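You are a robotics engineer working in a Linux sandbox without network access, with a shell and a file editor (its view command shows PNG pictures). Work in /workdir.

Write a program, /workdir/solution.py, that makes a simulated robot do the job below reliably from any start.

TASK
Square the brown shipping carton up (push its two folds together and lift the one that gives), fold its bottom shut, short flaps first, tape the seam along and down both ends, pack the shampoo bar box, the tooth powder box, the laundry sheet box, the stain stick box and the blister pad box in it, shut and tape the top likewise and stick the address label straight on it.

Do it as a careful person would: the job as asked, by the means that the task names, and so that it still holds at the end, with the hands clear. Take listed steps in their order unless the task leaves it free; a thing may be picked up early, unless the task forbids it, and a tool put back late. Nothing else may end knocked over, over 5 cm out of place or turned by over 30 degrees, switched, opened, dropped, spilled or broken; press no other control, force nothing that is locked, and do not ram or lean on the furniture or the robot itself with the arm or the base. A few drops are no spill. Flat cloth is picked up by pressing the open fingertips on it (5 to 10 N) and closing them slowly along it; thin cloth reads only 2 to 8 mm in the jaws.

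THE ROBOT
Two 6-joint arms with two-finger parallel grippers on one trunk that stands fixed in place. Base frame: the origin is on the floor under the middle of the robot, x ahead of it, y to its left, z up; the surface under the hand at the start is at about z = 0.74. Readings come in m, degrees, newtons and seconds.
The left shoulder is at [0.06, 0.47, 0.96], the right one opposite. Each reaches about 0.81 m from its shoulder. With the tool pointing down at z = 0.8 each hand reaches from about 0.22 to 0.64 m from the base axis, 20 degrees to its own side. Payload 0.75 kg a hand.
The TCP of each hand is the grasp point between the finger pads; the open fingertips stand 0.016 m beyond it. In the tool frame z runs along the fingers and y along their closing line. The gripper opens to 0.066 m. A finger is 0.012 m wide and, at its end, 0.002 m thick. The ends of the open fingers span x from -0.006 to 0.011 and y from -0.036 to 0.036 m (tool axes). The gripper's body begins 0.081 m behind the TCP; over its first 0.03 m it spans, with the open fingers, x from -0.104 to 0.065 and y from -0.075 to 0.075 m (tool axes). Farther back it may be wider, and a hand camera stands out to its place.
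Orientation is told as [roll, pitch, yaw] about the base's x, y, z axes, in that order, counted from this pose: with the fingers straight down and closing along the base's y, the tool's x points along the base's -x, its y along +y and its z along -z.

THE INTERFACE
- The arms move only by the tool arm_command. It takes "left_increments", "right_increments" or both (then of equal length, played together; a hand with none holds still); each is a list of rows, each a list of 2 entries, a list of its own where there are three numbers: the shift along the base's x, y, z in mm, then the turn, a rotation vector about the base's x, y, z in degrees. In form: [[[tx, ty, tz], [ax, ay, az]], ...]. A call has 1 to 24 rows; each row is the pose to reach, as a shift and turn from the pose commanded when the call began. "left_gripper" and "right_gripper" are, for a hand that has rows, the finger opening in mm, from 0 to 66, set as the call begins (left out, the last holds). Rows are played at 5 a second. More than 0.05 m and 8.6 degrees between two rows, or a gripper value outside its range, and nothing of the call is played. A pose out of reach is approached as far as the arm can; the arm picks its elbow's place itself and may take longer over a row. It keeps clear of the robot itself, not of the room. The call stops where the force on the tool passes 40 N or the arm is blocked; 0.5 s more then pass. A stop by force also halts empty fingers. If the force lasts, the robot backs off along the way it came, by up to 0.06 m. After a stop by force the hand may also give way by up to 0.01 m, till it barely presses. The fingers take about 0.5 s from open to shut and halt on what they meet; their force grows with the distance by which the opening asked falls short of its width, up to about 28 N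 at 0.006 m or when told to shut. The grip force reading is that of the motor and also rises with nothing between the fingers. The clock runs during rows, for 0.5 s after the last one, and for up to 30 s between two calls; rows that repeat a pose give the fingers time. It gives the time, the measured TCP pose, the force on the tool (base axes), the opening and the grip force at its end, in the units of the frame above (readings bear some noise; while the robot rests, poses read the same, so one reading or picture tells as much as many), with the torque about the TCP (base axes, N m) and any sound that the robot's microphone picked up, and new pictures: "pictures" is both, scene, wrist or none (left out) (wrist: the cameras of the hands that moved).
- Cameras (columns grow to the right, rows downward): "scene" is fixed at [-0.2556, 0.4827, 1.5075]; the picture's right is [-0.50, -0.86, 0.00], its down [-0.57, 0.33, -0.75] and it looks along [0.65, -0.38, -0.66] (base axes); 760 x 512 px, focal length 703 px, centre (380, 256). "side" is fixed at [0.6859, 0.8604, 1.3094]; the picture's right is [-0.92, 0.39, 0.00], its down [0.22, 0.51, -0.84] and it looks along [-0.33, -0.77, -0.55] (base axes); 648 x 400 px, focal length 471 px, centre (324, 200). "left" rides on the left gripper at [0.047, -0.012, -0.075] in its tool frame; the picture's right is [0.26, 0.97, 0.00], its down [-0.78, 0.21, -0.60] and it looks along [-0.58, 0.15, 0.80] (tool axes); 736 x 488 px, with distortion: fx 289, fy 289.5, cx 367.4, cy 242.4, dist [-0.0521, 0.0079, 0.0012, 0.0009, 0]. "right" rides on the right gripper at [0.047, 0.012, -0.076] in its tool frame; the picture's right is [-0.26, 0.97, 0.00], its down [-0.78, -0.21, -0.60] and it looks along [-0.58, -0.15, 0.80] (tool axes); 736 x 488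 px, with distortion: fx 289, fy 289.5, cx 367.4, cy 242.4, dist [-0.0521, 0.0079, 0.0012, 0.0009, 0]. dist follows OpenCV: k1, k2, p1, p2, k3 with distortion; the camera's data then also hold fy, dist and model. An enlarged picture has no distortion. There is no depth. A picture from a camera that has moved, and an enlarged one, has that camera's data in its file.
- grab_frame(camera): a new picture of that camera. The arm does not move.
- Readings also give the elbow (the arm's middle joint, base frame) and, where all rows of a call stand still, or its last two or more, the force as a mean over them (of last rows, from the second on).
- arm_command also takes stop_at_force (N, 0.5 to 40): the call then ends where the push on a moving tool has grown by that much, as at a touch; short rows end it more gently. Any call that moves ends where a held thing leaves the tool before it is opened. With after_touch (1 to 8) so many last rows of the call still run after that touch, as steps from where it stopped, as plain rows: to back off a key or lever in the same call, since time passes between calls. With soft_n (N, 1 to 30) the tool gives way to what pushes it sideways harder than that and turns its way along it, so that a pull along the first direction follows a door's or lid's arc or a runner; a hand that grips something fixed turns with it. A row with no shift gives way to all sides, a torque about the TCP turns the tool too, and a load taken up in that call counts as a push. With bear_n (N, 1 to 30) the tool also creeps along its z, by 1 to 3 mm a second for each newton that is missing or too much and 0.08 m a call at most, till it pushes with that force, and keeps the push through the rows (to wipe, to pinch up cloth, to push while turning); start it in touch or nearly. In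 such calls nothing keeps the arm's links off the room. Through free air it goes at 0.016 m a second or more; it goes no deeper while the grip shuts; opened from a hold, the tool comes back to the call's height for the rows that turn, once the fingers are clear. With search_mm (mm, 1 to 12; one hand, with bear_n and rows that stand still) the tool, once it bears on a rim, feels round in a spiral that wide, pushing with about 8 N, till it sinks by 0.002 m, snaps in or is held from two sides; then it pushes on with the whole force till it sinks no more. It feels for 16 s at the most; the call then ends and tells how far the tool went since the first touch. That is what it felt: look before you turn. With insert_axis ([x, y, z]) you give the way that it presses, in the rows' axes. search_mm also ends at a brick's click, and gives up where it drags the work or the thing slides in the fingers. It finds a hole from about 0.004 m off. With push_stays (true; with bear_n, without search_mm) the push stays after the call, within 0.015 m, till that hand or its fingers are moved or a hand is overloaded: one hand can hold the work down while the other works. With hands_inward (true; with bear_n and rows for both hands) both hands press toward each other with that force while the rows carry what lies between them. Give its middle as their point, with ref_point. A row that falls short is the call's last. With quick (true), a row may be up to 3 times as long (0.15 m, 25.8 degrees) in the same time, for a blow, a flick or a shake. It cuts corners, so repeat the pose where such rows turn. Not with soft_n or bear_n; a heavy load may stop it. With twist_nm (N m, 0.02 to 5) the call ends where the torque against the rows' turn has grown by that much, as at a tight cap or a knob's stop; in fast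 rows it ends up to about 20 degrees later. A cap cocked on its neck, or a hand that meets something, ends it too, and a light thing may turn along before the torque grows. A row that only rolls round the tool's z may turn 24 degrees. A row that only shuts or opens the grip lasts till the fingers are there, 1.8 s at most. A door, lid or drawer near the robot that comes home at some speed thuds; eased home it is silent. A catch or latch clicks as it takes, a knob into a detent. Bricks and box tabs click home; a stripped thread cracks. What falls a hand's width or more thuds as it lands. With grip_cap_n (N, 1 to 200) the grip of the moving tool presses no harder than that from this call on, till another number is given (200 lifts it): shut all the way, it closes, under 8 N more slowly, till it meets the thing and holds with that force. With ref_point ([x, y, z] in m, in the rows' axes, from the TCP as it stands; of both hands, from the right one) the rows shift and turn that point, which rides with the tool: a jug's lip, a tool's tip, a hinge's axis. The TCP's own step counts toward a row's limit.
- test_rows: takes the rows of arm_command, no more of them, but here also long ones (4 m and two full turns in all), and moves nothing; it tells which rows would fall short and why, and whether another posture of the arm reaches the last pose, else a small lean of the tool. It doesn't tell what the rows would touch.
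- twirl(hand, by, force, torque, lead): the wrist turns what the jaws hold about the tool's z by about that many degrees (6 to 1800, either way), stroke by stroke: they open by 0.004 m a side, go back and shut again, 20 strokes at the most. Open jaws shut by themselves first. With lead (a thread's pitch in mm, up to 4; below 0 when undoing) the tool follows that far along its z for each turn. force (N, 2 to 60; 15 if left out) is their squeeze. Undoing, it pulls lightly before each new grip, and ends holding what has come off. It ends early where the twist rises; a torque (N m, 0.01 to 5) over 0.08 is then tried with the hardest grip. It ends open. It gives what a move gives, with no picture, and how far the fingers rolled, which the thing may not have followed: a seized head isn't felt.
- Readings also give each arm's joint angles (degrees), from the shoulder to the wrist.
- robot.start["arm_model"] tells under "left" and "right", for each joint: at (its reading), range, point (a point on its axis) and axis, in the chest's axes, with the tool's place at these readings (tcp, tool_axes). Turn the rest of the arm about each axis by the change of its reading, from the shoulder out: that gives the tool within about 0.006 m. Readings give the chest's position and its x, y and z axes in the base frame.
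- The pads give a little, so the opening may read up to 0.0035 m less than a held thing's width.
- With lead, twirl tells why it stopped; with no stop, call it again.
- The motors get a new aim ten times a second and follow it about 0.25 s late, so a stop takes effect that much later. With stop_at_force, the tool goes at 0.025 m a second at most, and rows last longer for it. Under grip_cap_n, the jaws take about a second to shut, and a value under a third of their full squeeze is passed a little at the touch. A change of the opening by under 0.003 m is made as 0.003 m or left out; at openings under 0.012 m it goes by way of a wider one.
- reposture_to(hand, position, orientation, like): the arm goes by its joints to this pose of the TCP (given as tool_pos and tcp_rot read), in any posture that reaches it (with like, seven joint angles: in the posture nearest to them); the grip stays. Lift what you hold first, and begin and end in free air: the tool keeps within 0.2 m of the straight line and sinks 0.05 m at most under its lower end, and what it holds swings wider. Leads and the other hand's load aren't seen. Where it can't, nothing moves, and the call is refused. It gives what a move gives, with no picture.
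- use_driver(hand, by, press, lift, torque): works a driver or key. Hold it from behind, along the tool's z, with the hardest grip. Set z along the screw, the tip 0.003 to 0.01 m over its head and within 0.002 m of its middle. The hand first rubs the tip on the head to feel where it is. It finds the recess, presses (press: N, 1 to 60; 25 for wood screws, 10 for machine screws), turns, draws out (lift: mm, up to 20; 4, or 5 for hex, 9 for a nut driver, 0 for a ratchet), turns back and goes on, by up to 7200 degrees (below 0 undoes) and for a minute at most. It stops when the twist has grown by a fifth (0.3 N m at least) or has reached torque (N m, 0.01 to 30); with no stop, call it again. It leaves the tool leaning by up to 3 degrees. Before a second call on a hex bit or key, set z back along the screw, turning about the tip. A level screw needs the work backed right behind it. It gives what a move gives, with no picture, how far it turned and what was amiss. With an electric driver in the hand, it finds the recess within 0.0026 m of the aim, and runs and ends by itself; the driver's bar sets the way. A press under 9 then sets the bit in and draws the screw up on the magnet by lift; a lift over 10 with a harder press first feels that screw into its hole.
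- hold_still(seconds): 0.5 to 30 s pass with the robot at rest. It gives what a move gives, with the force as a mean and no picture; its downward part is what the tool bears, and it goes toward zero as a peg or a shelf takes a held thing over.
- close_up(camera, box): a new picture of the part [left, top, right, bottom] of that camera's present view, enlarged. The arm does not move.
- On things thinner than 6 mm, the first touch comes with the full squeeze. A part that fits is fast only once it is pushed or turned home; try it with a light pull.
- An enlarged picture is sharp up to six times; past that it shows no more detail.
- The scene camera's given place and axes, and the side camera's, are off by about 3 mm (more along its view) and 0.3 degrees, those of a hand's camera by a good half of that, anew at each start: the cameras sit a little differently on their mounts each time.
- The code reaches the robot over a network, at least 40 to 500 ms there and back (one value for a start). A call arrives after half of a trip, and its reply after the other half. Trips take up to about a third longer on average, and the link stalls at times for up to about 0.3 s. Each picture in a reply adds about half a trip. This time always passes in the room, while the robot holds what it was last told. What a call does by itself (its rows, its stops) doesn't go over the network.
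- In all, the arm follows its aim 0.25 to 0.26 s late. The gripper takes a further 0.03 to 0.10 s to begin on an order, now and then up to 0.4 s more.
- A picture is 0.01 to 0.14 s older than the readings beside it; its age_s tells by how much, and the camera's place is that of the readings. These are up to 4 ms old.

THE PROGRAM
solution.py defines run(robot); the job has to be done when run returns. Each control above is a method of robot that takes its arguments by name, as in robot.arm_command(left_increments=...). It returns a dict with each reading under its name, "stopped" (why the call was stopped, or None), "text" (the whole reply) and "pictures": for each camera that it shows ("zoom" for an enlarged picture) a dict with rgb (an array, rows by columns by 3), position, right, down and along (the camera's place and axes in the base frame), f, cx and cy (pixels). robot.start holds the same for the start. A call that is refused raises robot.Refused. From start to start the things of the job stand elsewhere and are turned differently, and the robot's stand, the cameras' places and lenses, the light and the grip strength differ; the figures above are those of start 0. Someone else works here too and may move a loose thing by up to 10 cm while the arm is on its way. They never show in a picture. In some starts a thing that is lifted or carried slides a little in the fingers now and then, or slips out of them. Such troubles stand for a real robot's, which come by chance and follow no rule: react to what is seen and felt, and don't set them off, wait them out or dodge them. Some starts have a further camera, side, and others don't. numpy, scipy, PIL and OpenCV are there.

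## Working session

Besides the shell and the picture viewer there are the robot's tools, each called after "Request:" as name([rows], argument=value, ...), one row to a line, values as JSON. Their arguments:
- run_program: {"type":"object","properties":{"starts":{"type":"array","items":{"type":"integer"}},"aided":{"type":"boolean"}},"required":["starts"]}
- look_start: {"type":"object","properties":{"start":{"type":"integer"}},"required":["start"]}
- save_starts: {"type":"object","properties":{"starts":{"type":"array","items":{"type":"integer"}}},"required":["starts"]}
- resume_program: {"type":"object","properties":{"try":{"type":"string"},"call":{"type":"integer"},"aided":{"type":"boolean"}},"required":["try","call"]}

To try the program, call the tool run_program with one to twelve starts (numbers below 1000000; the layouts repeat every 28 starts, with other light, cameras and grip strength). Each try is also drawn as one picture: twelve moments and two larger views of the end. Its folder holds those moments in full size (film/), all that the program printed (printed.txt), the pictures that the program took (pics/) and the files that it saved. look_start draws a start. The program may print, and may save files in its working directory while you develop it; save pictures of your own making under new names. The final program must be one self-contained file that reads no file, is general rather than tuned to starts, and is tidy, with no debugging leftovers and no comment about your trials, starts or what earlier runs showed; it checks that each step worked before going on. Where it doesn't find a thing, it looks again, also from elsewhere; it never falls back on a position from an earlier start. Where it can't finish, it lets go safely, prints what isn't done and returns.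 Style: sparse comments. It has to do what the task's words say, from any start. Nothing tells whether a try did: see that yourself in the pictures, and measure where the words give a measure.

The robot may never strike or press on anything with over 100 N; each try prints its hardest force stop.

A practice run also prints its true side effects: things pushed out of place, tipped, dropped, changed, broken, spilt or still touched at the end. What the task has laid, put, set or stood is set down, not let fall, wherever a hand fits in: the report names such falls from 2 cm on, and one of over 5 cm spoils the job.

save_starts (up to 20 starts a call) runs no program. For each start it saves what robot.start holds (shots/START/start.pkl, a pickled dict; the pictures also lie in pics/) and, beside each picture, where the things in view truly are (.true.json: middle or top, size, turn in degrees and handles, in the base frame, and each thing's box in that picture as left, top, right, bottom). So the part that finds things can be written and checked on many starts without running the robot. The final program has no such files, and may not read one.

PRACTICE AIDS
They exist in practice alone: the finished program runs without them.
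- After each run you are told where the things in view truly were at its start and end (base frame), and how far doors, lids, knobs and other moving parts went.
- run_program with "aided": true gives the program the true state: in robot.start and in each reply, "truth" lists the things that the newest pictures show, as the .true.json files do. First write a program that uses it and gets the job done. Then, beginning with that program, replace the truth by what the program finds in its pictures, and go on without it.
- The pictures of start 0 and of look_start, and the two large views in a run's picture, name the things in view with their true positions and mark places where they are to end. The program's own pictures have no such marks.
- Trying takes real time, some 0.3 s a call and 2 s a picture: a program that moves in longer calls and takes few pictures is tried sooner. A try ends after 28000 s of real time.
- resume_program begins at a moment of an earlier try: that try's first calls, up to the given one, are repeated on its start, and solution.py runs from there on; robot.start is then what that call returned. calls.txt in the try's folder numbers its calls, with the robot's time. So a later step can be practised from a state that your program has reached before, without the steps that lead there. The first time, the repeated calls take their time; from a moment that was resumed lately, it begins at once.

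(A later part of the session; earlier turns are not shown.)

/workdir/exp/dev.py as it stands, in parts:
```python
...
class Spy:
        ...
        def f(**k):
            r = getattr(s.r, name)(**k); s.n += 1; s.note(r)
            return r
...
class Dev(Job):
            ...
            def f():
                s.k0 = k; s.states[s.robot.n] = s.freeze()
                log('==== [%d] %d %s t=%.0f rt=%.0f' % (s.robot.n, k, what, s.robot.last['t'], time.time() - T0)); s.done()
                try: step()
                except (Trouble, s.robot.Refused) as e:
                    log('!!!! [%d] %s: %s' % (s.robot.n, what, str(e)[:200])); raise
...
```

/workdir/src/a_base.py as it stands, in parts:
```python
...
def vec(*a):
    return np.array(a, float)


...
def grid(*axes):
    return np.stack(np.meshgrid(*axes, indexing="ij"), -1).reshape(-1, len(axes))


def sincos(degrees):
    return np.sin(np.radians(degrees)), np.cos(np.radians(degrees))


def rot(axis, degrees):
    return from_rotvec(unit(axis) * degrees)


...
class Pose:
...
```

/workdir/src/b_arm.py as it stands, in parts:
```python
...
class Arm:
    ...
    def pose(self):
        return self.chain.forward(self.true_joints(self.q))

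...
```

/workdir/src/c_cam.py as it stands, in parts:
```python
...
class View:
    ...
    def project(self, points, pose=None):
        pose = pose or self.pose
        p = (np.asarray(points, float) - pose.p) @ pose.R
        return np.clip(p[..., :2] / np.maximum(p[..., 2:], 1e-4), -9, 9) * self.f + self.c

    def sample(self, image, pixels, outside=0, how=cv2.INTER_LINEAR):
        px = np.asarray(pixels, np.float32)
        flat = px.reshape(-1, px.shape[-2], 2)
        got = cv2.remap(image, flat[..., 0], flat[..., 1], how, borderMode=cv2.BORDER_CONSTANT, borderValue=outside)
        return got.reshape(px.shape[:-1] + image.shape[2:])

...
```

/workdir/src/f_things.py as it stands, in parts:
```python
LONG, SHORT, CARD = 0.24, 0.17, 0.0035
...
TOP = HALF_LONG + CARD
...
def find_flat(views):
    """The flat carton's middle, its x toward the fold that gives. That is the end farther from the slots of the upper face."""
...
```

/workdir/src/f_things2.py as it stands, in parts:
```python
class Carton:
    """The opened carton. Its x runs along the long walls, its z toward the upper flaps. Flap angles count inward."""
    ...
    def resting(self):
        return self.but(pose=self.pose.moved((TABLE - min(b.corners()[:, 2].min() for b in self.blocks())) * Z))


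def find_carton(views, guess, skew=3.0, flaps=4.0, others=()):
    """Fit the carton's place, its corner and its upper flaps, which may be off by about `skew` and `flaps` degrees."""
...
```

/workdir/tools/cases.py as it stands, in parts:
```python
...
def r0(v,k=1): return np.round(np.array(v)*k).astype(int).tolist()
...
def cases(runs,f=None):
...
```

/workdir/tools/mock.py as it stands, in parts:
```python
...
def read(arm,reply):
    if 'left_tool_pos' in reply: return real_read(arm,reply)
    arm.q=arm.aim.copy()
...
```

```bash
cd /workdir && cat src/e_fit.py; cat tools/cases.py | head -50; cat tools/sub.py
```

```text
def refine(residuals, x, spread, scale, rounds=2, worth=1):
    """Robust Gauss-Newton fit of x, held near 0 by its spread."""
    x = np.array(x, float)
    for _ in range(rounds):
        r = residuals(x)
        J = np.column_stack([(residuals(x + 0.01 * d) - r) / 0.01 for d in np.eye(len(x))])
        step = np.zeros(len(x))
        for _ in range(5):
            w = worth / (1 + ((r + J @ step) / scale) ** 2) / scale ** 2
            H = J.T @ (J * w[:, None]) + np.diag(spread ** -2.0)
            step = -np.linalg.solve(H, J.T @ (w * r) + x / spread ** 2)
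        x += step
    return x, np.sqrt(np.diag(np.linalg.inv(H)))


class Outline:
    """Points on the edges of some blocks, and where pictures show the rim of their silhouette."""

    def __init__(self, blocks, weights, spacing):
        self.weights, rows = weights, []
        for k, block in enumerate(blocks):
            for axis, bit in enumerate((4, 2, 1)):
                n = round(block.size[axis] / spacing)
                rows += [(8 * k + a, 8 * k + a + bit, (i + 0.5) / n) for a in range(8) if not a & bit for i in range(n)]
        self.a, self.b, self.s = map(np.array, zip(*rows))

    def points(self, blocks):
        corners = np.vstack([b.corners() for b in blocks])
        return corners[self.a] + self.s[:, None] * (corners[self.b] - corners[self.a])

    def rim(self, view, blocks, off):
        """Which points lie on the silhouette's rim, their pixels, outward normals and pixels per mm."""
        corners, points = np.vstack([b.corners() for b in blocks]), self.points(blocks)
        both, part = np.vstack([points, corners]), np.r_[self.a, :len(corners)] // 8
        depth, px = view.depth(both), view.project(both)
        mask = np.zeros(view.rgb.shape[:2], np.uint8)
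        for k in range(len(blocks)):
            hull = px[(part == k) & (depth > 0.02)]
            if len(hull) > 2:
                cv2.fillConvexPoly(mask, cv2.convexHull((16 * hull).astype(np.int32)), 1, shift=4)
        px, depth = px[:len(points)], depth[:len(points)]
        t = view.project(points + 0.01 * (corners[self.b] - corners[self.a])) - px
        n = t[:, ::-1] * (1, -1) / (np.linalg.norm(t, axis=1, keepdims=True) + 1e-9)
        side = np.subtract(*(view.sample(mask, px + d * n, 9, cv2.INTER_NEAREST).astype(int) for d in (-1.7, 1.7)))
        k = np.nonzero((np.abs(side) == 1) & (depth > 0.04))[0]
        zoom = view.f[0] / depth[k] / 1000
        n = n[k] * side[k, None]
        return k, px[k] + zoom[:, None] * off[:2] + n * off[2], n, zoom

    def across(self, view, px, n, steps):
        return self.weights[view.sample(view.kinds, px[:, None] + steps[..., None] * n[:, None], UNSEEN, cv2.INTER_NEAREST)]

    def find(self, view, blocks, off, reach):
        """Look across the rim, as far as `reach` mm, for where the thing's colours give way to others."""
        k, px, n, zoom = self.rim(view, blocks, off)
        if not len(k):
            return k, px, n, zoom
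        pitch = np.maximum(reach * zoom, 3)[:, None] / 12
        steps = np.arange(-19.5, 20) * pitch
        total = np.cumsum(self.across(view, px, n, steps), 1)
        inner, outer = (total[:, 6:-6] - total[:, :-12]) / 6, (total[:, 12:] - total[:, 6:-6]) / 6
        places = steps[:, 6:-6] + pitch / 2
        best, rows = ((inner - outer) * (1 - 0.4 * (places / pitch / 14) ** 2)).argmax(1), np.arange(len(k))
        good = (inner[rows, best] > 0.45) & (outer[rows, best] < -0.45)
        return k[good], (px + places[rows, best, None] * n)[good], n[good], zoom[good]

    def agreement(self, views, blocks, offs):
        """The share of the rim in sight that the pictures bear out, and how many points do."""
        good = bad = 0
        for view, off in zip(views, offs):
            k, px, n, zoom = self.rim(view, blocks, off)
            if len(k):
                inner, outer = self.across(view, px, n, np.maximum(4 * zoom, 2.5)[:, None] * (-1, 1)).T
                good, bad = good + np.sum((inner > 0) & (outer < 0)), bad + np.sum((inner < 0) | (outer > 0.9))
        return good / (good + bad + 3), good


class Fit:
    """A shape, given as blocks by its parameters, fitted to its silhouettes. Each picture may be a little off and its colours may bleed."""

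    def __init__(self, views, shape, spread, weights, reach=25, spacing=0.012):
        outline, m = Outline(shape(np.zeros(len(spread))), weights, spacing), len(spread)
        spread = np.r_[spread, np.ravel([(v.slack, v.slack, 0.7) for v in views])]
        x = np.zeros(len(spread))
        for far in [reach] + [r for r in (40, 25, 15, 9, 5, 4) if r <= reach]:
            blocks = shape(x[:m])
            seen = [outline.find(v, blocks, off, far) for v, off in zip(views, x[m:].reshape(-1, 3))]
            points = outline.points(blocks)
            slopes = np.array([(outline.points(shape(x[:m] + 0.1 * d)) - points) / 0.1 for d in np.eye(m)])

            def residuals(y, x=x):
                moved = points + np.tensordot(y[:m] - x[:m], slopes, 1)
                return np.concatenate([(((v.project(moved[k]) - px) * n).sum(1) + off[2]) / zoom + n @ off[:2]
                                       for v, (k, px, n, zoom), off in zip(views, seen, y[m:].reshape(-1, 3))])

            worth = np.concatenate([np.minimum(zoom, 1) * 15 / (len(k) + 30) for k, px, n, zoom in seen])
            x, doubt = refine(residuals, x, spread, max(far / 3, 1.5), 1, worth)
        self.x, self.doubt, self.offs = x[:m], doubt[:m], x[m:].reshape(-1, 3)
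        self.share, self.support = outline.agreement(views, shape(self.x), self.offs)


class Plan:
    """The table from above, in cells."""

    CELL = 0.004
    XS, YS = np.arange(0.12, 0.92, CELL), np.arange(-0.8, 0.8, CELL)

    @classmethod
    def spots(cls, z):
        return grid(cls.XS, cls.YS, [z]).reshape(len(cls.XS), -1, 3)

    @classmethod
    def evidence(cls, views, weights, z):
        """What the pictures say of each cell at that height. Steep views count most."""
        spots = cls.spots(z)
        votes = np.array([weights[v.kinds_at(spots)] for v in views])
        say = np.array([v.steepness(spots) ** 2 for v in views]) * (votes != 0)
        return ((votes * say).sum(0) / (say.sum(0) + 0.15)).astype(np.float32)

    @classmethod
    def search(cls, evidence, blocks, yaws, count=1, setting=None):
        """The likeliest places (x, y, yaw) for the footprint of the blocks, which stands out from its setting."""
        half = int((max(np.linalg.norm(b.corners()[:, :2], axis=1).max() for b in blocks + [setting or blocks[0]]) + 0.012) / cls.CELL) + 1
        span, scores = cls.CELL * np.arange(-half, half + 1), []
        for yaw in yaws:
            cells = grid(span, span, [0]) @ rot(Z, yaw)
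            gap = lambda b: b.distance(cells + b.pose.p[2] * Z).reshape(len(span), -1)
            off = np.min([gap(b) for b in blocks], 0)
            inside, around = off <= 0, (off > 0) & (gap(setting) < 0 if setting else off < 0.012)
            kernel = inside / inside.sum() - (1 if setting else 0.5) * around / around.sum()
            scores.append(cv2.filter2D(evidence, -1, kernel.astype(np.float32), borderType=cv2.BORDER_CONSTANT))
        best, turn, places = np.max(scores, 0), np.argmax(scores, 0), []
        for _ in range(count):
            i, j = np.unravel_index(best.argmax(), best.shape)
            places.append((cls.XS[i], cls.YS[j], yaws[turn[i, j]]))
            best[max(i - 10, 0):i + 11, max(j - 10, 0):j + 11] = -9
        return places

    @classmethod
    def read(cls, chart, points):
        i, j = (np.clip(np.rint((points[..., k] - axis[0]) / cls.CELL).astype(int), 0, len(axis) - 1) for k, axis in enumerate((cls.XS, cls.YS)))
        return chart[i, j]
"""Replays finder calls of runs: cases(RUNS) yields dicts with views, a, k, want."""
exec(open('/workdir/tools/lib.py').read())
def r0(v,k=1): return np.round(np.array(v)*k).astype(int).tolist()
def back(v):
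    if isinstance(v,tuple) and v and v[0] in('Pose','Block','Carton'):
        o=object.__new__(globals()[v[0]]); vars(o).update({k:back(x) for k,x in v[1].items()}); return o
    if isinstance(v,dict): return {k:back(x) for k,x in v.items()}
    return [back(x) for x in v] if isinstance(v,list) else v
def cases(runs,f=None):
    for r in runs:
        for d in sorted(glob.glob('/workdir/runs/%03d_start%s'%((r,'*') if isinstance(r,int) else r))):
            if not os.path.exists(d+'/cases.pkl'): continue
            calls=[int(l.split()[0]) for l in open(d+'/calls.txt') if 'grab' in l or 'close' in l]
            pics=[p for p in sorted(glob.glob(d+'/pics/*.png'),key=lambda p:int(os.path.basename(p).split('_')[0])) if '/000_' not in p]
            where=dict(zip(calls[::-1],pics[::-1])); cache={}
            for i,c in enumerate(pickle.load(open(d+'/cases.pkl','rb'))):
                if f and c['f']!=f: continue
                def views(c=c,where=where,cache=cache):
                    out=[]
                    for m in c['views']:
                        key=m['n'],tuple(np.round(m['table'])),m['slack']
                        if key not in cache:
                            if len(cache)>20: cache.clear()
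                            v=load(where[m['n']]); vars(v).update({k:back(x) if k in('pose','mount') else x for k,x in m.items()}); v.path=where[m['n']]; cache[key]=v
                        out.append(cache[key])
                    return out
                want=back(c['want'])
                if want is not None and c['f'] not in('find_held_gun','calibrate'):
                    if isinstance(want,Pose): want=want.moved(c['err'])
                    else: want.pose=want.pose.moved(c['err'])
                yield dict(c,views=views,a=back(c['a']),k=back(c['k']),want=want,tag='%s#%d s%d'%(d.split('/')[-1].replace('_start','/'),i,c['step']))
P=lambda o:getattr(o,'pose',o)
def judge(c,got):
    w=c['want']
    if w is None: return 'notruth' if not got else 'notruth found %s'%r0(P(got).p,1000),0
    if not got: return 'NONE',99
    d,t=P(got).p-P(w).p,wrap(P(got).yaw-P(w).yaw,180 if c['f']=='find_box' else 360)
    return '%s/%.0f'%(r0(d,1000),t),max(1000*norm(d),1.5*abs(t))
def show(c,got,blocks,cols=3,scale=0.6,kinds=False,crop=None,path='/workdir/view/m.png'):
    imgs=[]
    for v in c['views']():
        for img in [v.rgb[...,::-1].copy()]+([PAL[v.kinds]] if kinds else []):
            if c['want'] is not None: draw(v,blocks(c['want']),img,(0,255,0))
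            if got: draw(v,blocks(got),img,(255,0,255))
            if crop:
                p=P(c['want'] or got).p; px=v.project(p); h=int(crop*v.f[0]/max(v.depth(p),0.05))+5
                if v.depth(p)<0 or (px<0).any() or (px>v.size).any(): continue
                img=cv2.resize(cv2.getRectSubPix(img,(2*h,2*h),tuple(map(float,px))),(300,300),interpolation=cv2.INTER_CUBIC)
            imgs.append(img)
    tile(imgs,cols,path,1 if crop else scale)
def sub(p,*pairs):
    p='/workdir/'+p; s=open(p).read()
    for a,b in zip(pairs[::2],pairs[1::2]):
        assert s.count(a)==1,(p,s.count(a),a)
        s=s.replace(a,b)
    open(p,'w').write(s)
def between(p,a,b,new):
    p='/workdir/'+p; s=open(p).read(); i=s.index(a); j=s.index(b,i) if b else len(s)
    open(p,'w').write(s[:i]+new+s[j:])
```

```bash
cd /workdir && cat > /tmp/t2.py <<'E'
__name__='x'; exec(open('/workdir/tools/cases.py').read())
def lying(flat, corner):
    return Carton(flat @ Pose((SHORT / 2 * (sincos(corner)[1] - 1), 0, 0), rot(X, 90)), corner).resting()
for s in ('118605','699399','219183','827613','869392'):
    last=None; n=0
    for c in cases([(68,s)],'find_flat'):
        if c['step']!=3: continue
        V=c['views'](); f=find_flat(V); n+=1
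        if last is not None and n<11:
            out=[]
            for g in (20,):
                t0=time.time(); t=find_carton(V,lying(last,g),skew=20,others=[lying(last,a) for a in (5,45,70)]); 
                out.append(t and '%s/%.0f c%.0f fl%s %.1fs'%(r0((t.pose@vec(SHORT/2*(1-sincos(t.corner)[1]),0,0)),1000),t.yaw,t.corner,r0(t.upper),time.time()-t0))
            print(c['tag'],f and '%s/%.0f'%(r0(f.p,1000),f.yaw),out)
        last=f or last
E
python /tmp/t2.py
```

```text
068/118605#30 s3 [370, 55, 740]/-90 ['[371, 56, 746]/-90 c1 fl[0, 0, -1, -1] 0.1s']
068/118605#31 s3 [372, 54, 740]/-89 ['[372, 54, 747]/-90 c2 fl[0, 0, 0, -1] 0.1s']
068/118605#32 s3 None ['[362, -3, 774]/-94 c20 fl[0, 0, 1, 2] 0.2s']
068/118605#33 s3 None ['[362, -3, 773]/-94 c20 fl[0, 0, 1, 1] 0.1s']
068/118605#34 s3 None ['[361, -2, 774]/-94 c20 fl[-1, 0, 1, 1] 1.0s']
068/118605#35 s3 None ['[362, -2, 773]/-94 c20 fl[0, 0, 1, 1] 0.1s']
068/118605#36 s3 None ['[362, -3, 773]/-94 c20 fl[0, 0, 1, 1] 0.1s']
068/118605#37 s3 None ['[362, -2, 773]/-94 c20 fl[-1, 0, 1, 1] 0.9s']
068/118605#38 s3 None ['[362, -3, 774]/-94 c20 fl[0, 0, 1, 2] 0.1s']
068/699399#23 s3 [370, 112, 740]/-90 ['[371, 113, 744]/-90 c1 fl[0, 0, -2, 0] 0.1s']
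068/699399#24 s3 [370, 112, 740]/-90 ['[371, 113, 746]/-90 c1 fl[-1, 0, -2, 1] 0.9s']
068/699399#25 s3 [373, 85, 740]/-87 ['[373, 84, 745]/-87 c1 fl[0, 0, -2, 0] 0.1s']
068/699399#26 s3 [371, 110, 740]/-90 ['[372, 111, 745]/-90 c1 fl[0, 0, -2, 0] 0.1s']
068/699399#27 s3 [372, 110, 740]/-90 ['[372, 111, 746]/-90 c1 fl[-1, 0, -2, 1] 0.9s']
068/699399#28 s3 None ['[379, 78, 769]/-89 c17 fl[0, 0, 1, 1] 0.1s']
068/699399#29 s3 None ['[379, 78, 769]/-89 c17 fl[0, 0, 0, 1] 0.1s']
068/699399#30 s3 None ['[379, 78, 769]/-89 c17 fl[0, 0, 1, 1] 0.1s']
068/699399#31 s3 None ['[379, 78, 769]/-89 c17 fl[0, 1, 1, 1] 0.1s']
068/219183#16 s3 [370, 126, 740]/-90 ['[371, 125, 745]/-90 c1 fl[0, 0, 0, 0] 0.1s']
068/219183#17 s3 [370, 125, 740]/-90 ['[371, 126, 746]/-90 c2 fl[0, 0, 0, 1] 0.1s']
068/219183#18 s3 None ['[376, 94, 769]/-89 c17 fl[0, 0, 1, 2] 0.1s']
068/219183#19 s3 None ['[376, 94, 770]/-89 c18 fl[1, 1, 0, 1] 0.1s']
068/219183#20 s3 [377, 93, 740]/-88 ['[377, 95, 769]/-89 c17 fl[1, 0, 1, 2] 0.1s']
068/219183#21 s3 [364, 140, 740]/-89 ['[365, 138, 745]/-89 c1 fl[0, 0, 0, 0] 0.1s']
068/219183#22 s3 [369, 132, 740]/-89 ['[370, 130, 745]/-89 c1 fl[0, 0, 0, 0] 0.1s']
068/219183#23 s3 [369, 130, 740]/-89 ['[370, 131, 746]/-89 c2 fl[0, 0, 1, 1] 0.1s']
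068/219183#24 s3 None ['[371, 87, 770]/-87 c18 fl[0, 0, 1, 1] 0.1s']
068/827613#23 s3 [366, 18, 740]/-90 ['[365, 18, 746]/-91 c2 fl[0, 0, -1, 1] 0.9s']
068/827613#24 s3 [364, 19, 740]/-91 ['[366, 19, 746]/-91 c2 fl[0, 0, 1, 1] 0.1s']
068/827613#25 s3 [377, -7, 740]/-92 ['[377, -5, 746]/-92 c2 fl[1, 0, 0, 1] 0.1s']
068/827613#26 s3 [372, 19, 740]/-89 ['[373, 18, 746]/-90 c2 fl[0, 0, -1, 0] 0.1s']
068/827613#27 s3 [372, 19, 740]/-89 ['[373, 19, 746]/-90 c2 fl[0, 0, 1, 1] 0.1s']
068/827613#28 s3 [378, 3, 740]/-88 ['[379, 5, 747]/-88 c2 fl[0, 0, 0, 1] 0.1s']
068/827613#29 s3 [373, 19, 740]/-90 ['[374, 18, 746]/-90 c2 fl[0, 0, 0, 0] 0.1s']
068/827613#30 s3 [373, 20, 740]/-90 ['[375, 19, 746]/-90 c2 fl[0, 1, 1, 1] 0.1s']
068/827613#31 s3 [384, -12, 740]/-91 ['[385, -12, 746]/-91 c2 fl[0, 0, 0, 0] 0.1s']
068/869392#31 s3 [376, 52, 740]/-90 ['[377, 51, 746]/-90 c1 fl[1, 0, 0, 0] 1.0s']
068/869392#32 s3 [377, 51, 740]/-89 ['[378, 51, 747]/-90 c2 fl[0, -1, 0, 1] 0.1s']
068/869392#33 s3 [376, 18, 740]/-93 ['[378, 19, 754]/-93 c7 fl[1, 0, 0, 1] 0.1s']
068/869392#34 s3 [371, 50, 740]/-89 ['[373, 49, 745]/-90 c1 fl[1, 0, -1, 0] 0.1s']
068/869392#35 s3 [372, 50, 740]/-89 ['[373, 50, 747]/-90 c2 fl[0, -1, 0, 1] 0.1s']
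```

```bash
cd /workdir && cat > /tmp/t3.py <<'E'
__name__='x'; exec(open('/workdir/tools/cases.py').read())
def prof(view, carton):
    spots = carton.pose @ grid([LONG/2+CARD], (-0.038,-0.033, -0.012,-0.006, 0,0.006, 0.012, 0.033,0.038), TOP-np.arange(0.002,0.072,0.002)).reshape(9,-1,3)
    red,_,blue = view.sample(view.logs, view.project(spots)).T
    d=red-blue
    return np.median(d[:,2:7],1)-np.maximum(d[:,:2].mean(1),d[:,7:].mean(1))
for s in ('388059','911920','827613','869392','249364','54817'):
    last={}
    for c in cases([(68,s)],'find_carton'):
        if c['step'] in (8,21,23): last[c['step']]=c
    for st,c in last.items():
        V=c['views'](); C=find_carton(V,*c['a'],**c['k'])
        print(s,st,' '.join('%3d'%v for v in 100*prof(V[-1],C)))
E
python /tmp/t3.py
```

```text
388059 8  30  10  31  66  92  81  88  90  87  88  90  82  78  84  96  96  85  79  82  87  90  91  96  88  80  82  86  86  87  80  70  56  34  18   9
388059 21  64  49  59  84  90  84  82  86  81  79  77  76  75  69  76  71  72  79  69  55  46  29  27  26  37  49  71  86  82  75  67  74  79  82  81
388059 23  87  71  67  77  81  73  66  68  73  76  73  78  69  59  56  66  73  69  72  62  57  58  59  57  63  64  60  57  52  56  60  67  70  75  87
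911920 8  55 114 171 155 152 149 150 155 155 151 158 152 144 147 153 158 150 149 152 149 154 152 151 149 151 150 145 141 132 119  94  58  26   9   1
911920 21  44  92 123 104  84  77  78  86  78  77  78  80  77  74  73  77  78  72  73  66  66  65  65  70  65  67  72  72  72  78  75  69  68  65  64
911920 23  56  92 117  98  81  87  86  86  87  88  84  80  83  80  80  81  75  74  68  68  70  70  65  71  70  72  69  73  66  69  71  70  71  71  70
827613 8  22  22  69 120 138 135 154 152 164 146 127 135 139 145 145 144 140 127 138 148 140 142 139 127 139 146 150 146 145 142 135 122  88  47  20
827613 21  27  49  73 114 126 127 126 124 120 132 115 109 111 110 107 111 116 118 112  99 105 111 115 130 124 116 118 109  96  93 100  94  92  82  76
827613 23  53  40  78 114 113  82  89 100  98  95  89  99 111 119 120 105 107 112 116 103 100 103 100  98 100  92 103 113 107 101 112 122 116 108 104
869392 8  62  52  29  57 119 145 142 140 152 142 142 144 152 141 141 149 143 136 132 145 140 136 134 135 137 133 130 134 138 139 120  98  64  35  14
869392 21  77  44  66  79  76  80  78  78  86  83  86  84  83  84  89  90  84  78  80  80  87  82  75  82  91  89  82  85 101 103 102  94  93  92  97
869392 23  72  35  36  68  89  94  85  88  92  91  96  95  97  99  98  93 100 101 101  99 100  99 100 100  92  94  97 103 101 100  94  93  93  96  96
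249364 8  40  77  99 113 101  99 100 102  99  95  96  97  96  95  95  94  92  92  90  88  89  89  90  87  82  80  82  83  84  77  59  35  15   4   1
249364 21  33  18   1   0   1   0  -2  -3   0   5  20  46  67  75  77  77  76  72  73  73  72  71  70  69  67  66  66  69  67  65  66  69  75  79  79
54817 8  40  19  62 118 126 118 122 127 131 128 128 130 128 130 133 135 134 132 135 134 120  92  50  20   4   0  -1  -2  -1   0   0   0   0   0   0
```

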